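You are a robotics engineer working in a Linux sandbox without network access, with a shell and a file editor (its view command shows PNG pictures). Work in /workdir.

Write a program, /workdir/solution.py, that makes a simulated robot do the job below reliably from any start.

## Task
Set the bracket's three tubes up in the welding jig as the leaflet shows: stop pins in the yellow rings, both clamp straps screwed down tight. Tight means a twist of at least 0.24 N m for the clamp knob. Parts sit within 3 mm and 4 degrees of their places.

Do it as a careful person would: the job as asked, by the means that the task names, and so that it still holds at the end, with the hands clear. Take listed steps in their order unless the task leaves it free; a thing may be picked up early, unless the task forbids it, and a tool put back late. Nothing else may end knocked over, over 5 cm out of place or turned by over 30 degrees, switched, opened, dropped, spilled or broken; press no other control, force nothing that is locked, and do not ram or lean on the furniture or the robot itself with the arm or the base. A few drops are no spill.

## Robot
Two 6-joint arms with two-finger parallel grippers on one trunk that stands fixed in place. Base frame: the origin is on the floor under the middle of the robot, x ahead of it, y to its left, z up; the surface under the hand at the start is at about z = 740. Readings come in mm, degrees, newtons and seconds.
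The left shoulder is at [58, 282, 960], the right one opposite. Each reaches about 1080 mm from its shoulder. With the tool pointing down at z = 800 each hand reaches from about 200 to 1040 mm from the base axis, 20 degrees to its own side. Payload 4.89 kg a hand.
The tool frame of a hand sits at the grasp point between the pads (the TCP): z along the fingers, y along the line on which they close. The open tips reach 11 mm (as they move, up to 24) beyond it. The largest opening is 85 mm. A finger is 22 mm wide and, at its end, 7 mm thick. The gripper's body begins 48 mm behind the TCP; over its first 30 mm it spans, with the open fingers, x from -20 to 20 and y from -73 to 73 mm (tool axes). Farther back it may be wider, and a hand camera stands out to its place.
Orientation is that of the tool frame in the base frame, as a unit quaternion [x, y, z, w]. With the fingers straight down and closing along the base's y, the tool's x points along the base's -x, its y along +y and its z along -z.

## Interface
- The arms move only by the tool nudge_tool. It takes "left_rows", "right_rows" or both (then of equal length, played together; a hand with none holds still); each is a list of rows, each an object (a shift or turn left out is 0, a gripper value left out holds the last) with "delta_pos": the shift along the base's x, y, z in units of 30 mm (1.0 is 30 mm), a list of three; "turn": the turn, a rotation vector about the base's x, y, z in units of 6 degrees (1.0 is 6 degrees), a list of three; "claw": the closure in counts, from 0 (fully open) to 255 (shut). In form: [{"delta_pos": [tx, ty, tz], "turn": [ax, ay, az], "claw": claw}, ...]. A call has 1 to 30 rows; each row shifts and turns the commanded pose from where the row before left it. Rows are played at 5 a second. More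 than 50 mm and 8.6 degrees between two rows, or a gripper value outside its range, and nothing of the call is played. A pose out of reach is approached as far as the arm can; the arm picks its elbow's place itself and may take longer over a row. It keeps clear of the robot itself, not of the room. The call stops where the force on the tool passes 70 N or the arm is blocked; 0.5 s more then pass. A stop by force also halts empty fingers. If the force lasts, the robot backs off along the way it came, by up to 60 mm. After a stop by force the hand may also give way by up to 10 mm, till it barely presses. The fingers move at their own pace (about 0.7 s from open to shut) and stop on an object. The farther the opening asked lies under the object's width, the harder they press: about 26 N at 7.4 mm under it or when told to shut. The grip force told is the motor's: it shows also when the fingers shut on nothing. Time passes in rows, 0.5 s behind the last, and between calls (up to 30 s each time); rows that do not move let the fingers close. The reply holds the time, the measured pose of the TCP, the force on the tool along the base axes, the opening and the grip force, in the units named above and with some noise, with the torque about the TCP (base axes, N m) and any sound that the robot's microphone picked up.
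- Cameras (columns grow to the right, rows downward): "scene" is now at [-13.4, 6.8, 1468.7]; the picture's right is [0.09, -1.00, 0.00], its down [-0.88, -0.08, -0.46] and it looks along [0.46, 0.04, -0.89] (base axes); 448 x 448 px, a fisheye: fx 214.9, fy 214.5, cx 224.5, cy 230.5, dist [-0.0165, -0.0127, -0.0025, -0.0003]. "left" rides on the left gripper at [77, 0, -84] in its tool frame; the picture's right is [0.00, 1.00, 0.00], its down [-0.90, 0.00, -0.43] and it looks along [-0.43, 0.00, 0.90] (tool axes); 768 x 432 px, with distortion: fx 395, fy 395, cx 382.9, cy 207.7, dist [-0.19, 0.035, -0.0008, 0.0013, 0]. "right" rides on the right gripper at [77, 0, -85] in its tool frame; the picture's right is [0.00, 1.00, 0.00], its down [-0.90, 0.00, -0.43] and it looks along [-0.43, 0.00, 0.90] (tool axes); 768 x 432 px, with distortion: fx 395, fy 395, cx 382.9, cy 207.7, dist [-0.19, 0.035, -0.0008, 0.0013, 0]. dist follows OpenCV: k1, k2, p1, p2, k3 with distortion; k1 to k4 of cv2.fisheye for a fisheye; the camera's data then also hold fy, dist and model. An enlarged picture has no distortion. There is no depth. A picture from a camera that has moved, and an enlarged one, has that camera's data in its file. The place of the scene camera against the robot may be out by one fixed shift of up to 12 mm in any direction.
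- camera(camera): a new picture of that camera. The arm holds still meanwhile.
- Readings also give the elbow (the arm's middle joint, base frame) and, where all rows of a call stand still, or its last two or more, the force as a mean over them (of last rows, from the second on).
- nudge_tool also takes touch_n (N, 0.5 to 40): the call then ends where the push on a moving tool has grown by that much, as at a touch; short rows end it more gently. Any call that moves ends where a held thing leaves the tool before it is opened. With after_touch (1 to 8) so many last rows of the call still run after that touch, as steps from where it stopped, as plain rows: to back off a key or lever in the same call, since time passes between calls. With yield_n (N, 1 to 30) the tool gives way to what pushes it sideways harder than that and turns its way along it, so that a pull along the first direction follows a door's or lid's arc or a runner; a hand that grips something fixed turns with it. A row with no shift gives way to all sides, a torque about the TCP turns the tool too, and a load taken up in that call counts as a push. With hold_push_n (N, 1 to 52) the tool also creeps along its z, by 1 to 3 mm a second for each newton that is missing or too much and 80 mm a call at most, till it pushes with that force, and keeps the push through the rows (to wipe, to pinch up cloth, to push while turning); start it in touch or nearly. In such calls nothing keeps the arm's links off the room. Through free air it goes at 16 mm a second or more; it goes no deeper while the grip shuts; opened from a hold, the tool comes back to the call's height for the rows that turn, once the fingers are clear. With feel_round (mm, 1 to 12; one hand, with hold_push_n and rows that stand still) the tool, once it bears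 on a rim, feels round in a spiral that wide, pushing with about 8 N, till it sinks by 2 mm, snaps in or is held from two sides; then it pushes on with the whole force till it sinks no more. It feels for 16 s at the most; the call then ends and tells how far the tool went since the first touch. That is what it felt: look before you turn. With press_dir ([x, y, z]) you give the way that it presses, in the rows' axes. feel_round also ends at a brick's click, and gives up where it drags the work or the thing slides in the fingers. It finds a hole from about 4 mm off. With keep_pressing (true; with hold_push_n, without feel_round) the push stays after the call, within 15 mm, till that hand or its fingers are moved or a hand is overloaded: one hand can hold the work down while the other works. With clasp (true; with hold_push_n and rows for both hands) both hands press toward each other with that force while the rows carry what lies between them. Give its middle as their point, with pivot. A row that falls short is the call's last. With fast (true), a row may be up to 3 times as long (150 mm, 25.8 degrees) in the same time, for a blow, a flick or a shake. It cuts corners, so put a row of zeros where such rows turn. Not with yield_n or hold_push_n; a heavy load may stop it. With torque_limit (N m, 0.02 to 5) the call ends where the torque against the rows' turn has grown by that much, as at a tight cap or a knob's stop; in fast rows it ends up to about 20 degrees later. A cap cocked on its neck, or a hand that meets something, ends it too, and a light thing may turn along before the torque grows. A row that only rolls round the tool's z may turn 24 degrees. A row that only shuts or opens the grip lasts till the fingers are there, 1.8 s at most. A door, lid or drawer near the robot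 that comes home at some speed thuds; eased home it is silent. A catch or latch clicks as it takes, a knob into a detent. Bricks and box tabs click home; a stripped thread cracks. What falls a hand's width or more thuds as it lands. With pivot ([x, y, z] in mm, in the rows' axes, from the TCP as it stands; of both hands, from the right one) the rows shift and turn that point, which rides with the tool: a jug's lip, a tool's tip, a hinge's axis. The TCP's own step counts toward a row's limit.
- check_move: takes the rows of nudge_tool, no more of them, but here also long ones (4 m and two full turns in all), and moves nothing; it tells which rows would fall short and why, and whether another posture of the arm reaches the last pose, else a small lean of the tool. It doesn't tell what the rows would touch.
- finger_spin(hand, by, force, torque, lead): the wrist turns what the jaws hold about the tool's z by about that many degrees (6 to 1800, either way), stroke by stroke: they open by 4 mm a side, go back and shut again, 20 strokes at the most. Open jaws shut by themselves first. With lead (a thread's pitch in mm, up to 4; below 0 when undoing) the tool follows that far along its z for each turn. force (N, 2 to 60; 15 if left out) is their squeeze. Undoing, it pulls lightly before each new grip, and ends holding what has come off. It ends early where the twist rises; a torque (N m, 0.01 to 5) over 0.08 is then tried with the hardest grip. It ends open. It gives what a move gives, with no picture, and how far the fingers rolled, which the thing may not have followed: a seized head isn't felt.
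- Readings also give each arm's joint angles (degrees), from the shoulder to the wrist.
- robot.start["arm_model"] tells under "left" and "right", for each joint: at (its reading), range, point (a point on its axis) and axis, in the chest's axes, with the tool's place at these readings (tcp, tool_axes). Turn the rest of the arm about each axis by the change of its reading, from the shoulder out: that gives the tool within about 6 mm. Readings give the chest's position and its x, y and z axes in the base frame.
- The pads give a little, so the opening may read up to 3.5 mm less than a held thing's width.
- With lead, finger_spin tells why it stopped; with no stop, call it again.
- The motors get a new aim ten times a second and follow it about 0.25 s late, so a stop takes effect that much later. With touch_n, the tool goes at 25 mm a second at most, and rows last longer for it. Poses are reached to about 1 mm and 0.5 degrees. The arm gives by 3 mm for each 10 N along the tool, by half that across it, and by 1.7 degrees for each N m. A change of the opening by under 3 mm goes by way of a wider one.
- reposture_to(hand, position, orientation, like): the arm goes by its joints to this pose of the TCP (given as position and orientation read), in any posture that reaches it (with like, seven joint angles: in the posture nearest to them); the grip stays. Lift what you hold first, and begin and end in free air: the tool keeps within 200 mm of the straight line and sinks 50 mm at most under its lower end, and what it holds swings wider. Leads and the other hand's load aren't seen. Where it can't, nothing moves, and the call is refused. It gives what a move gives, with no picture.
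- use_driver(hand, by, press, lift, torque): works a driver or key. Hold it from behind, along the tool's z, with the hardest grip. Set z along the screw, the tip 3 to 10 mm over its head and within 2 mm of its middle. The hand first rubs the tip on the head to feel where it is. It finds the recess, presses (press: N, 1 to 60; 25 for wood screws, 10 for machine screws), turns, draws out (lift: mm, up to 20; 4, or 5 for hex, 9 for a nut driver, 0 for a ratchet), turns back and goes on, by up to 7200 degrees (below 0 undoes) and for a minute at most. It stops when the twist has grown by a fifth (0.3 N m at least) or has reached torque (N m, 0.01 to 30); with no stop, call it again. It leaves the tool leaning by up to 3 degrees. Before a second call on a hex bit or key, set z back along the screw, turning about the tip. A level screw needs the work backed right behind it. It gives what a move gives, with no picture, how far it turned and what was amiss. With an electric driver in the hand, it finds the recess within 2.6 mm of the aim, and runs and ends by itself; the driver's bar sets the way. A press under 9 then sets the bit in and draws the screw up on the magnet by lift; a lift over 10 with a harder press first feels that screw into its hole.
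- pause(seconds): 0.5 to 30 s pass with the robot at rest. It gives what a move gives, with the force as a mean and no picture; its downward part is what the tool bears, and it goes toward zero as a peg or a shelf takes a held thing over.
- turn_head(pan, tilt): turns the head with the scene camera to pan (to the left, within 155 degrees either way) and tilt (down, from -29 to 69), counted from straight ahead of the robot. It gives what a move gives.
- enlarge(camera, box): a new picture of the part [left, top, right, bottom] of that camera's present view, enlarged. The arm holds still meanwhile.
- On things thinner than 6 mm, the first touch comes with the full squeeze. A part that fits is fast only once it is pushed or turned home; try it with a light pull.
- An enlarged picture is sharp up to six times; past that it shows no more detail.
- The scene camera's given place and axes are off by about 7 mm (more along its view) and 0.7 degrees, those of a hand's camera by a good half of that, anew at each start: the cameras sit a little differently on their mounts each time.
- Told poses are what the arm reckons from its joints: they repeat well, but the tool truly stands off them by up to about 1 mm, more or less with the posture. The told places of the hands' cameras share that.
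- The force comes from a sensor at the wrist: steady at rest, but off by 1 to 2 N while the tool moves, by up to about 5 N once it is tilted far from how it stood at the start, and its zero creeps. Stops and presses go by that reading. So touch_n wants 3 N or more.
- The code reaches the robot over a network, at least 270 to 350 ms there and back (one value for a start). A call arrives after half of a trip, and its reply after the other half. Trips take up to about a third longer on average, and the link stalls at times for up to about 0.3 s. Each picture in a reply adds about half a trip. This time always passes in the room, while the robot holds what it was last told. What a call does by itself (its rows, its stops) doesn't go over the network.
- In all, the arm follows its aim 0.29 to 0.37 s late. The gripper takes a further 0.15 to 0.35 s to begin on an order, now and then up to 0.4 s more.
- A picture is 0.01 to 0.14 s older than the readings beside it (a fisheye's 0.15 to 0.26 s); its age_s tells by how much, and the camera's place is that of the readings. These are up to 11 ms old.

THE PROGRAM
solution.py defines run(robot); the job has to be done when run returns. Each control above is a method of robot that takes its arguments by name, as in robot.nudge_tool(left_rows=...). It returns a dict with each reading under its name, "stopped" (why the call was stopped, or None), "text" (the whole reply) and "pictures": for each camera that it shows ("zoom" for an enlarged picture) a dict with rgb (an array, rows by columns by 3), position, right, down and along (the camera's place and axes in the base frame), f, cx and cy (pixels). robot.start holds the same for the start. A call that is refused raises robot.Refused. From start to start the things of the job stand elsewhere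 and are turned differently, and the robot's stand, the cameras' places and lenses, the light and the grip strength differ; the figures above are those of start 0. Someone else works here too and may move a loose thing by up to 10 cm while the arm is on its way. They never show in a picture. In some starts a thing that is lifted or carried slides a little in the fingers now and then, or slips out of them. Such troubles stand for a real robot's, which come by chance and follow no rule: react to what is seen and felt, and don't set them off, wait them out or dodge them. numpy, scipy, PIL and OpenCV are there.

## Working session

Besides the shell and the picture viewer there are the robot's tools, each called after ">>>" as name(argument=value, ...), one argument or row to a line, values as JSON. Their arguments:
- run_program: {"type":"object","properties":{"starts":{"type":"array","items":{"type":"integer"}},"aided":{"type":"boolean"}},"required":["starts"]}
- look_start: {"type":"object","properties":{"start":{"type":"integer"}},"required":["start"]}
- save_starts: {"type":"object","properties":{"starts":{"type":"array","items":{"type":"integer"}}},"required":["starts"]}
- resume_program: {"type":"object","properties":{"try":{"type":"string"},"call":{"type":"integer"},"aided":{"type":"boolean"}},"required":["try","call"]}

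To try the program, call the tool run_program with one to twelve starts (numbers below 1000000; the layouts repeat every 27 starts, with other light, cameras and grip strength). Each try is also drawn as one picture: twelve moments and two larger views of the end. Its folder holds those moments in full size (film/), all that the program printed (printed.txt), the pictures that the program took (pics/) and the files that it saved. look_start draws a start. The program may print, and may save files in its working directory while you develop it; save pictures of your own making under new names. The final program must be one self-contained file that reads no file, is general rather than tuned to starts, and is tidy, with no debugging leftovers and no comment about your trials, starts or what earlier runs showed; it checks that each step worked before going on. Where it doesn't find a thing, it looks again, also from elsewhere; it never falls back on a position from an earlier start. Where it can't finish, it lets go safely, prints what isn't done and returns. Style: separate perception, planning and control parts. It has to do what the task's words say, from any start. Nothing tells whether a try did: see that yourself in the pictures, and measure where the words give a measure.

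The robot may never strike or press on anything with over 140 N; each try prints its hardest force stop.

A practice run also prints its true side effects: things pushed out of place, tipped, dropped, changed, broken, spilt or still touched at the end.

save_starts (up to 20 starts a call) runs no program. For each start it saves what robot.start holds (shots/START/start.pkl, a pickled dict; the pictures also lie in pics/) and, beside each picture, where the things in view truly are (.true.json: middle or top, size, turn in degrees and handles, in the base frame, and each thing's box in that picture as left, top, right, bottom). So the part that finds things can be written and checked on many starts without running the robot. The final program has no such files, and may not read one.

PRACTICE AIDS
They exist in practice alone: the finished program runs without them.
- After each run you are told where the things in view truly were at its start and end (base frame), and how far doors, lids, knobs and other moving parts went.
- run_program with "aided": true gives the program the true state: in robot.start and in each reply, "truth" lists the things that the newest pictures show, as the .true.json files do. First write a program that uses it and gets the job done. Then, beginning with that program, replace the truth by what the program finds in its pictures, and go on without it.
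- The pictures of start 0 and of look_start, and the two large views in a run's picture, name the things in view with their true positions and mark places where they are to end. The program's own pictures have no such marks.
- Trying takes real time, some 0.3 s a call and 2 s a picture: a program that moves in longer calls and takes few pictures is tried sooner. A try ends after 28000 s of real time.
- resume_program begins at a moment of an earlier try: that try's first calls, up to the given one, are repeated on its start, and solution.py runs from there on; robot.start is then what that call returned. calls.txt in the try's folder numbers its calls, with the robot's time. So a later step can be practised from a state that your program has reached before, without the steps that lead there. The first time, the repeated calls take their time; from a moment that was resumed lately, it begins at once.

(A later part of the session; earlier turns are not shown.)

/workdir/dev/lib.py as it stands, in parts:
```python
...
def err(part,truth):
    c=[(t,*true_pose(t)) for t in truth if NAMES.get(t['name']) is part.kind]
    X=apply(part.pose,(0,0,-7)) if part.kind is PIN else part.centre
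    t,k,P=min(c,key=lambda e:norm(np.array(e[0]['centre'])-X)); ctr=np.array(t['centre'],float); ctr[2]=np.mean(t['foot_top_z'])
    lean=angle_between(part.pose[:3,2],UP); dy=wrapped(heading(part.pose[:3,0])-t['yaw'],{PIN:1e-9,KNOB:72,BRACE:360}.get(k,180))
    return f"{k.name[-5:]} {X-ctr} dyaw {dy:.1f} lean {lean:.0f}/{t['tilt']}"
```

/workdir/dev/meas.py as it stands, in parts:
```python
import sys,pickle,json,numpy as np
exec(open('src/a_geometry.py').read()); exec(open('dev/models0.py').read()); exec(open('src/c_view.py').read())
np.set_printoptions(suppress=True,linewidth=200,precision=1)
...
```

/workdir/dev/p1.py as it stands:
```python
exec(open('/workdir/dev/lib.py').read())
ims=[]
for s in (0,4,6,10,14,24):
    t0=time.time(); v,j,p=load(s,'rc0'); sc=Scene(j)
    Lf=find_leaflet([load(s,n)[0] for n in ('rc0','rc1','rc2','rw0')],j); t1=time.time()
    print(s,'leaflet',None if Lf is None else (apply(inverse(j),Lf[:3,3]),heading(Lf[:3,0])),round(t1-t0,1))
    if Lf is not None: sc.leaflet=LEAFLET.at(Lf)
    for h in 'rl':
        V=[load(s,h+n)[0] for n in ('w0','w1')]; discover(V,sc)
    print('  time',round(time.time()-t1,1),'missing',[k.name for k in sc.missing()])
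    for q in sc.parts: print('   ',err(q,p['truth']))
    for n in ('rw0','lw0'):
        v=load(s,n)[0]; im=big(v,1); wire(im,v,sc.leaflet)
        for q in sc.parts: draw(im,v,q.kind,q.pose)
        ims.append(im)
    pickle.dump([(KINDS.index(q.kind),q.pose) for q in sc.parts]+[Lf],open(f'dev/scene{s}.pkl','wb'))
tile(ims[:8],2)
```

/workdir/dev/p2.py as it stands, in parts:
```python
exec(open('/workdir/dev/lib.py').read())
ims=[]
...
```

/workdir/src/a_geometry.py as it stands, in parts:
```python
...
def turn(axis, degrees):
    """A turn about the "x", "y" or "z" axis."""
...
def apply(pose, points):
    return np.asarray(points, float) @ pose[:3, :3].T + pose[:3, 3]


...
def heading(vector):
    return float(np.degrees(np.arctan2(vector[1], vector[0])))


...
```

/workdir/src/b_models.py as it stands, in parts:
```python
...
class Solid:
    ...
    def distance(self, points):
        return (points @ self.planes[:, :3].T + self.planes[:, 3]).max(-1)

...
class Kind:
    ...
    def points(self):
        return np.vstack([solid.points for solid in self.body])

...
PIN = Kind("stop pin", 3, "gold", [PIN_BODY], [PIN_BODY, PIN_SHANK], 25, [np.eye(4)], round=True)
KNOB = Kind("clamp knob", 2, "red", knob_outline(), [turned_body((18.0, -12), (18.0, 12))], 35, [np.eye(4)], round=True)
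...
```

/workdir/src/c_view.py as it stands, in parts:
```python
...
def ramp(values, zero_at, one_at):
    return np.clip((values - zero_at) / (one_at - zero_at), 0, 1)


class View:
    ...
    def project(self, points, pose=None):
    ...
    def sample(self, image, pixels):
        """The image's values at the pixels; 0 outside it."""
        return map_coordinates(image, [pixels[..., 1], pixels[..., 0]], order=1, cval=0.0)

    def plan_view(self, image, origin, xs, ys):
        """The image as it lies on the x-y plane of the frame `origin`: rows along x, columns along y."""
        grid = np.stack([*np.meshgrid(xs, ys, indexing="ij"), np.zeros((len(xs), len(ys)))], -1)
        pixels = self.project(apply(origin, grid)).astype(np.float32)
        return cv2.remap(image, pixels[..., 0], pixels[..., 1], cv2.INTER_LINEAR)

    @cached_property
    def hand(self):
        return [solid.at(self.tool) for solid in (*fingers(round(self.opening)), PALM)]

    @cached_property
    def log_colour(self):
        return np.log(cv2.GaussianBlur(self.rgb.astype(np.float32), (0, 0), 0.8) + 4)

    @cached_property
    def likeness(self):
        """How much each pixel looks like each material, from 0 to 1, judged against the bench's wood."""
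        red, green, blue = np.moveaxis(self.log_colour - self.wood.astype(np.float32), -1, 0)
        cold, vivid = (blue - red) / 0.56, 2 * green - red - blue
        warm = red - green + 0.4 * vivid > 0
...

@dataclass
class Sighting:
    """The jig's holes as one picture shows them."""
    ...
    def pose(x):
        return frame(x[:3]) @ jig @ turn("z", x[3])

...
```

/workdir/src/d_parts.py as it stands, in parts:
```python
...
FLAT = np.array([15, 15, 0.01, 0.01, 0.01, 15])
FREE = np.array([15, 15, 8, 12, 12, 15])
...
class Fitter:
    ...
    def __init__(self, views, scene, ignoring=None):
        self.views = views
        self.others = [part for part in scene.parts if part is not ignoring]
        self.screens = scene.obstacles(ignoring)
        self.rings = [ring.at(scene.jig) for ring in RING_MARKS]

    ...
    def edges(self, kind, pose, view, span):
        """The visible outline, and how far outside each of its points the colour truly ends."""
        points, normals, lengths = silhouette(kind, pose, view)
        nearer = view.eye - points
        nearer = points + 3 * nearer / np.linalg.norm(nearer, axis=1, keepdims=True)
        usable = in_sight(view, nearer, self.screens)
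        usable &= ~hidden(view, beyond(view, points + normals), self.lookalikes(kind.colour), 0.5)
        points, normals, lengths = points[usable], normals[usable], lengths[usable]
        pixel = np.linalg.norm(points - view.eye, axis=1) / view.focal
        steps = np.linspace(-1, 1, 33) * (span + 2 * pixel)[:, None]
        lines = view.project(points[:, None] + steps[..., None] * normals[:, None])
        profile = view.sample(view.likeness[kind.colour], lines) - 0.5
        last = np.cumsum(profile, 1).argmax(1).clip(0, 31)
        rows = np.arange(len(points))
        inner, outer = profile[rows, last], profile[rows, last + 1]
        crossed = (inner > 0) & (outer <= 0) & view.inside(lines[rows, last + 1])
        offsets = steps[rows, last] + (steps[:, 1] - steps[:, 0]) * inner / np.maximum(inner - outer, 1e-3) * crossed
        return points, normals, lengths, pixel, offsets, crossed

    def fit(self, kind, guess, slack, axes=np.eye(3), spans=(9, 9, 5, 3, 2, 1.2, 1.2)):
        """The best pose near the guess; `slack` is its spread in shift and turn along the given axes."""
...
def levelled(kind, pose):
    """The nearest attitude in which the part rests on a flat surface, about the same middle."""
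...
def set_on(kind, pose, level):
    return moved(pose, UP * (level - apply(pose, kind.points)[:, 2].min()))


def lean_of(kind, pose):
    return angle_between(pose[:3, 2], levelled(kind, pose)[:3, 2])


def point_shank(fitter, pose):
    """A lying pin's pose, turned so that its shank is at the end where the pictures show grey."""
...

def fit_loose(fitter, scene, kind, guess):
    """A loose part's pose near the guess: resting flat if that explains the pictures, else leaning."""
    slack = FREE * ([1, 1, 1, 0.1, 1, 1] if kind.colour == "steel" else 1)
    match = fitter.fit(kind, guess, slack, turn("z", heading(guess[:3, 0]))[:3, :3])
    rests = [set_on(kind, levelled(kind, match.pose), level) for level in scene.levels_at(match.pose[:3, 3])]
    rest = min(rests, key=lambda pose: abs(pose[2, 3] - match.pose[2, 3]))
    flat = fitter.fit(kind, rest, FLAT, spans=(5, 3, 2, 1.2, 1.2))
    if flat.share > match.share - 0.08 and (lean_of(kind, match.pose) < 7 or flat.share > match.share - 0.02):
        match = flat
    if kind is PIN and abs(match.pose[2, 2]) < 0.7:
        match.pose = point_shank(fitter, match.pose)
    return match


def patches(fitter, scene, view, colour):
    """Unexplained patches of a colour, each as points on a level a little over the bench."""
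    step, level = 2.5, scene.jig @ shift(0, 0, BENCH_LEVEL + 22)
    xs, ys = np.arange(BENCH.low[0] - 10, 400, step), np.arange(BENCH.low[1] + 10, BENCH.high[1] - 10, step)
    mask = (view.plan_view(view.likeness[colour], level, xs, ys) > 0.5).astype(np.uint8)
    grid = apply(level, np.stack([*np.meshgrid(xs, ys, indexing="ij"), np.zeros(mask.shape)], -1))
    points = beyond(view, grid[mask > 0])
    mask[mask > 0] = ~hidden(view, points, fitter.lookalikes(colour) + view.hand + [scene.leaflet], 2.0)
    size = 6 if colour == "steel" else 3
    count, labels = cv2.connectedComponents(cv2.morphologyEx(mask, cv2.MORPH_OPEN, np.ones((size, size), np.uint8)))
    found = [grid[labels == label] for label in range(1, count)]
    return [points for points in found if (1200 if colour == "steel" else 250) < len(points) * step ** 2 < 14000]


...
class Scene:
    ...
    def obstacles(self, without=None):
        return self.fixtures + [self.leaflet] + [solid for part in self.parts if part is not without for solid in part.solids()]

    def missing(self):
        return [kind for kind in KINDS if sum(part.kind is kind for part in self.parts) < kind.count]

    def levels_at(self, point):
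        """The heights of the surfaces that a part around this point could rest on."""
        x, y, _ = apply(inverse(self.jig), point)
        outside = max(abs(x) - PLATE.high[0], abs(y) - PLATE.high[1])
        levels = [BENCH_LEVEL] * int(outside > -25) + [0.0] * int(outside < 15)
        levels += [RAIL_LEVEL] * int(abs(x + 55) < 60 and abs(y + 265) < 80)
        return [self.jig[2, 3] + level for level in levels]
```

View /workdir/dev/t1.png

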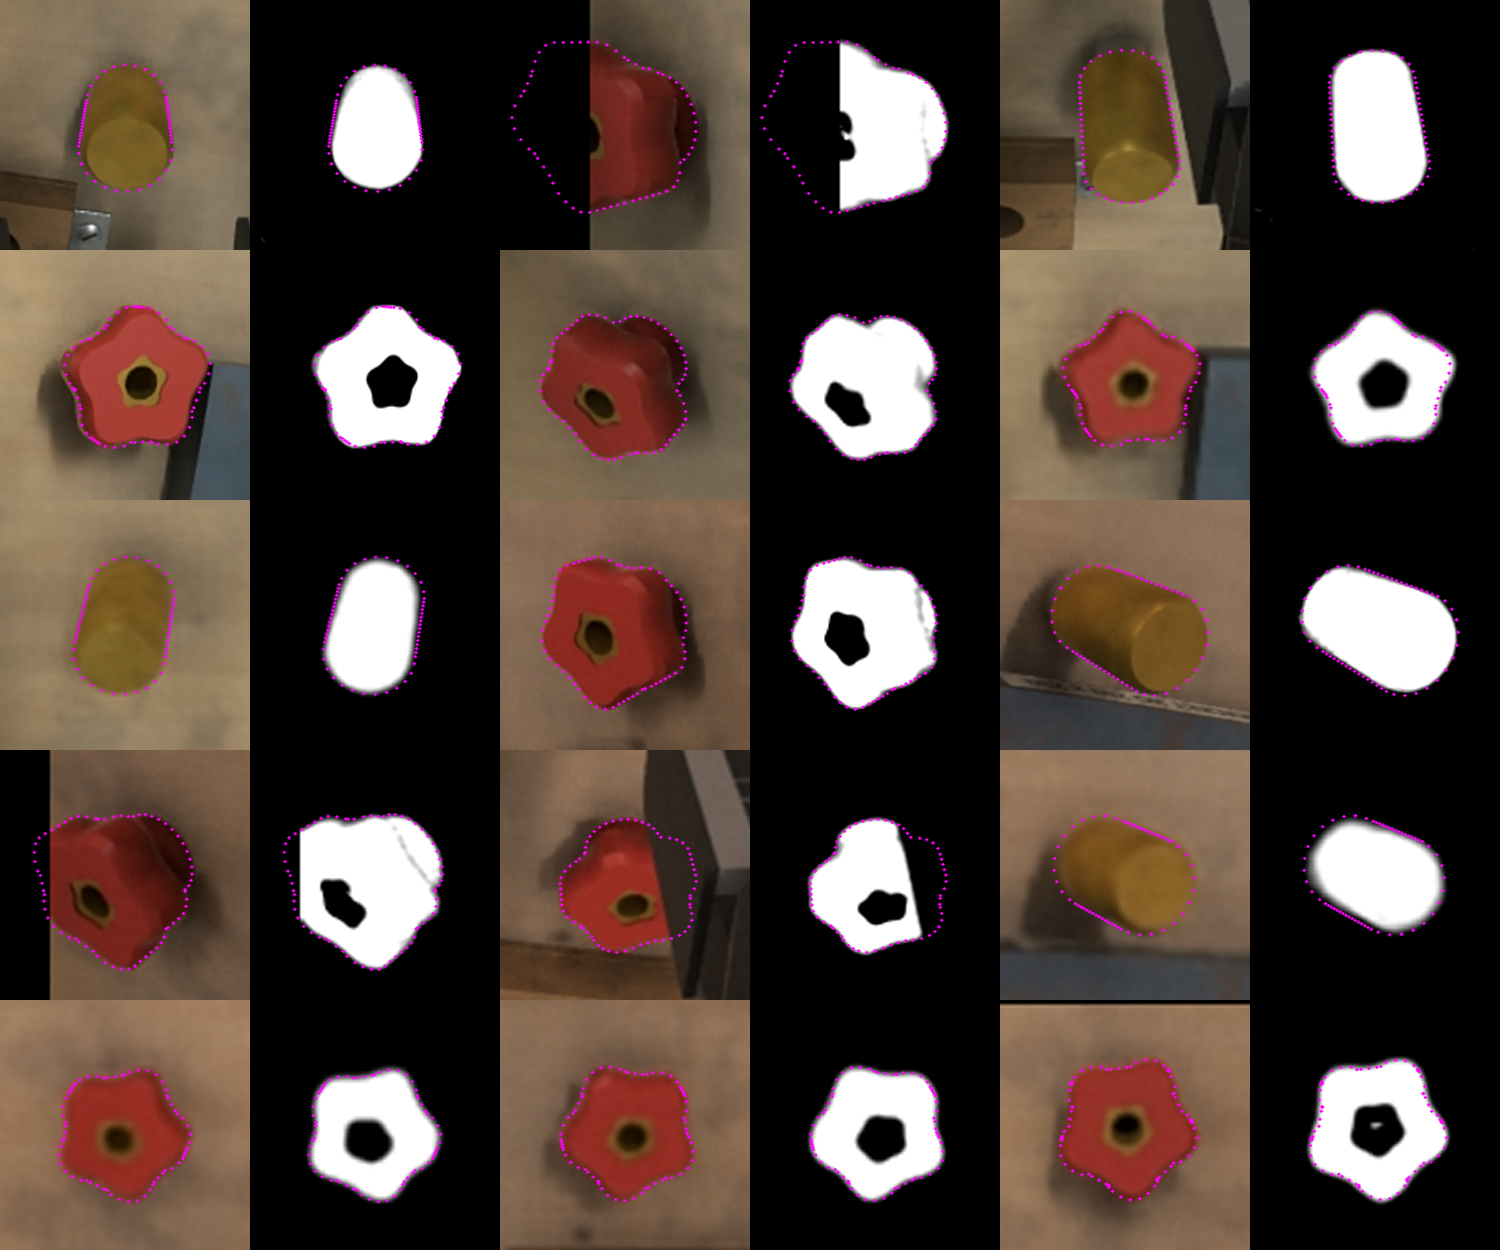

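```bash
cd /workdir && python - <<'EOF'
s=open('src/d_parts.py').read()
s=s.replace('''        return points, normals, lengths, pixel, offsets, crossed

    def fit(''','''        if kind.colour != "steel":
            offsets += crossed * pixel * halfway(view, points + offsets[:, None] * normals, pixel[:, None] * normals)
        return points, normals, lengths, pixel, offsets, crossed

    def fit(''')
s=s.replace('''@dataclass
class Match:''','''def halfway(view, points, steps):
    """How many steps out from each point the picture is an even mix of the colours on both sides of it."""
    lines = view.project(points[:, None] + np.linspace(-2.5, 3, 12)[:, None] * steps[:, None])
    colours = np.stack([view.sample(channel, lines) for channel in view.channels], -1)
    colours -= colours[:, -2:].mean(1, keepdims=True)
    inner = colours[:, :2].mean(1, keepdims=True)
    mix = np.sum(colours * inner, -1) / (np.sum(inner * inner, -1) + 1)
    return np.clip(0.5 * ramp(mix, 0.2, 0.8).sum(1) - 2.75, -1.5, 2.0)


@dataclass
class Match:''')
a=s.index('def fit_loose'); b=s.index('def patches')
s=s[:a]+'''def fit_loose(fitter, scene, kind, guess):
    """A loose part's pose near the guess: resting flat if that explains the pictures, else leaning."""
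    slack = FREE * ([1, 1, 1, 0.1, 1, 1] if kind.colour == "steel" else 1)
    free = fitter.fit(kind, guess, slack, turn("z", heading(guess[:3, 0]))[:3, :3])
    match = max((fitter.fit(kind, set_on(kind, levelled(kind, free.pose), level), FLAT, spans=(8, 5, 3, 2, 1.2, 1.2))
                 for level in scene.levels_at(free.pose[:3, 3])), key=lambda match: match.score)
    if free.share > match.share + (0.05 if scene.props(kind, free.pose, fitter.ignoring) else 0.3):
        match = free
    if kind is PIN and abs(match.pose[2, 2]) < 0.7:
        match.pose = point_shank(fitter, match.pose)
    return match


'''+s[b:]
s=s.replace("        self.views = views\n","        self.views, self.ignoring = views, ignoring\n")
s=s.replace('''    def missing(self):''','''    def props(self, kind, pose, without=None):
        """Whether a part in this pose leans, and has something to lean on."""
        skin = apply(pose, kind.skin)
        raised = skin[skin[:, 2] > skin[:, 2].min() + 4]
        return lean_of(kind, pose) > 5 and any(solid.distance(raised).min() < 3 for solid in self.obstacles(without)[1:])

    def missing(self):''')
open('src/d_parts.py','w').write(s)
s=open('src/c_view.py').read()
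s=s.replace('''    @cached_property
    def log_colour(self):''','''    @cached_property
    def channels(self):
        return cv2.split(self.rgb.astype(np.float32))

    @cached_property
    def log_colour(self):''')
open('src/c_view.py','w').write(s)
s=open('dev/lib.py').read()
s=s.replace("t['yaw'],{PIN","t['yaw']+18*(k is KNOB),{PIN")
open('dev/lib.py','w').write(s)
EOF
sed -i "s/err(q,p\['truth'\])/err(q,TR)/; s/^    t0=time.time();/    TR=[t for c in ('scene','right','left') for t in json.load(open(f'shots\/{s}\/pics\/000_{c}.true.json'))['things']]\n    t0=time.time();/; s/tile(ims\[:8\],2)/tile(ims[4:12],2)/" dev/p1.py; python dev/p2.py; python dev/p1.py
```

```text
('brace', 'far') 13 [-0.47 -0.36  0.44  0.95  1.31] [0.3  0.22 0.32 0.03 0.32]
('brace', 'near') 14 [-0.15 -0.33  0.29  0.97  0.5 ] [0.15 0.29 0.09 0.01 0.07]
('clamp knob', 'far') 24 [-0.2  -0.15  0.39  0.99  1.27] [0.14 0.11 0.19 0.03 0.3 ]
('clamp knob', 'near') 39 [-0.05 -0.1   0.34  0.97  0.56] [0.1  0.21 0.08 0.02 0.11]
('clamp strap', 'far') 21 [-0.13 -0.1   0.53  0.97  1.24] [0.13 0.11 0.37 0.06 0.32]
('clamp strap', 'near') 36 [-0.06 -0.11  0.22  0.99  0.56] [0.08 0.16 0.07 0.02 0.08]
('long tube', 'far') 18 [-0.45 -0.37  0.59  0.99  1.29] [0.23 0.11 0.19 0.01 0.32]
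('long tube', 'near') 11 [-0.19 -0.4   0.2   1.    0.53] [0.19 0.32 0.1  0.02 0.08]
('short tube', 'far') 12 [-0.46 -0.41  0.6   0.98  1.24] [0.25 0.15 0.18 0.02 0.35]
('short tube', 'near') 13 [-0.17 -0.34  0.23  1.    0.55] [0.12 0.25 0.05 0.01 0.13]
('stop pin', 'far') 34 [-0.25 -0.2   0.38  0.99  1.33] [0.14 0.12 0.3  0.04 0.32]
('stop pin', 'near') 38 [-0.12 -0.19  0.28  0.98  0.56] [0.17 0.26 0.11 0.07 0.12]
0 leaflet (array([174.,  18., -16.]), -5.08658536837407) 0.5
  time 3.1 missing []
    p pin [ 0.8 -0.6  0.5] dyaw -0.0 lean 0/0
    p pin [0.9 0.1 0.5] dyaw -0.0 lean 90/90
    p pin [ 1.1 -0.6  0.5] dyaw 0.0 lean 0/0
     knob [2.6 5.3 0.5] dyaw -0.1 lean 180/0
     knob [0.9 0.  0.5] dyaw -1.0 lean 0/0
    strap [ 1.5 -0.6  0.5] dyaw 0.3 lean 0/0
    strap [0.9 0.2 0.5] dyaw 0.2 lean 0/0
     tube [0.4 0.8 0.5] dyaw 0.4 lean 0/0
    brace [ 0.2 -0.6  0.5] dyaw -0.1 lean 0/0
     tube [0.  0.8 0.5] dyaw -0.1 lean 0/0
4 leaflet (array([ 236., -117.,  -16.]), -10.051519662985648) 0.5
  time 2.1 missing []
    p pin [ 0.7 -0.3  0.1] dyaw -0.0 lean 0/0
    p pin [-0.  -0.   0.1] dyaw 0.0 lean 0/0
    p pin [ 0.3 -0.5  0.1] dyaw -0.0 lean 0/0
     knob [0.1 0.5 0.1] dyaw 0.3 lean 0/0
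     knob [ 0.4 -0.6  0.1] dyaw 0.1 lean 0/0
    strap [ 0.7 -0.3 -6.4] dyaw 0.1 lean 0/36
    strap [ 0.  -0.4  0.1] dyaw -0.3 lean 0/0
    brace [-0.4 -1.7  0.1] dyaw -0.4 lean 0/0
     tube [-0.7  0.4  0.1] dyaw 0.3 lean 0/0
     tube [-0.9 -0.2  0.1] dyaw 0.1 lean 0/0
6 leaflet (array([182.,  99., -16.]), 6.029512181227283) 0.5
  time 2.4 missing []
    p pin [-0.5  0.4  0.3] dyaw -0.0 lean 0/0
    p pin [0.2 1.9 0.8] dyaw -0.0 lean 90/90
    p pin [-0.4  0.8  0.3] dyaw 0.0 lean 0/0
     knob [-0.2  1.  10.6] dyaw -0.2 lean 172/0
     knob [0.1 0.6 0.3] dyaw 0.4 lean 0/0
    strap [-0.2  0.8  0. ] dyaw 0.2 lean 34/11
    strap [0.2 0.5 0.3] dyaw -0.4 lean 0/0
     tube [-0.2 -1.1  0.3] dyaw -0.0 lean 0/0
     tube [ 0.2 -0.6  0.3] dyaw 0.2 lean 0/0
    brace [-1.2  0.7  0.3] dyaw 0.8 lean 0/0
10 leaflet (array([242., -45., -16.]), -5.886487139429283) 0.5
  time 2.6 missing []
    p pin [-0.9  0.8  1. ] dyaw -0.0 lean 0/0
    p pin [-0.1  0.3  1. ] dyaw -0.0 lean 0/0
    p pin [-0.6 -0.2  1. ] dyaw -0.0 lean 0/0
     knob [-0. -0.  1.] dyaw 0.6 lean 0/0
     knob [-1.2  0.3  1. ] dyaw -0.5 lean 0/0
    strap [ 0.6 -0.4 -2.1] dyaw 0.0 lean 43/44
    strap [-1.  0.  1.] dyaw 0.1 lean 0/0
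     tube [-1.9 -2.9  1. ] dyaw -0.2 lean 0/0
    brace [-2.9 -0.2  1. ] dyaw 0.4 lean 0/0
     tube [-2.8 -2.3  1. ] dyaw -0.5 lean 0/0
14 leaflet (array([208.,  96., -16.]), 16.05338982968562) 0.5
  time 2.4 missing []
    p pin [1.3 0.3 1. ] dyaw -0.0 lean 90/90
    p pin [1.3 1.  1. ] dyaw -0.0 lean 0/0
    p pin [1.1 0.8 1. ] dyaw 0.0 lean 0/0
     knob [ 1.3  0.8 11. ] dyaw 0.8 lean 174/0
     knob [1.3 0.6 1. ] dyaw 0.3 lean 0/0
    strap [0.8 0.6 1. ] dyaw 0.2 lean 0/0
    strap [1.4 0.4 1. ] dyaw -0.5 lean 0/0
     tube [ 1.3 -2.2  1. ] dyaw 0.3 lean 0/0
     tube [ 0.3 -1.3  1. ] dyaw -0.3 lean 0/0
    brace [-0.4  0.6  1. ] dyaw 0.5 lean 0/0
24 leaflet (array([228.,  18., -16.]), 10.849431834788476) 0.5
  time 2.2 missing []
    p pin [-0.3 -0.8  0.1] dyaw 0.0 lean 0/0
    p pin [-1.1 -0.5  0.1] dyaw 0.0 lean 0/0
    p pin [-1.4 -2.1  0.1] dyaw 0.0 lean 0/0
     knob [ 1.6 -4.5  0.1] dyaw -0.5 lean 180/0
     knob [-0.7 -2.8  0.1] dyaw -0.8 lean 0/0
    strap [-1.2 -1.2 -1. ] dyaw -0.3 lean 40/39
    strap [-0.6 -1.4  0.1] dyaw -0.4 lean 0/0
     tube [-0.6 -6.   0.1] dyaw -0.6 lean 0/0
    brace [-3.1 -0.5  0.1] dyaw 0.3 lean 0/0
     tube [-1.9 -0.9  0.1] dyaw 0.4 lean 0/0
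```

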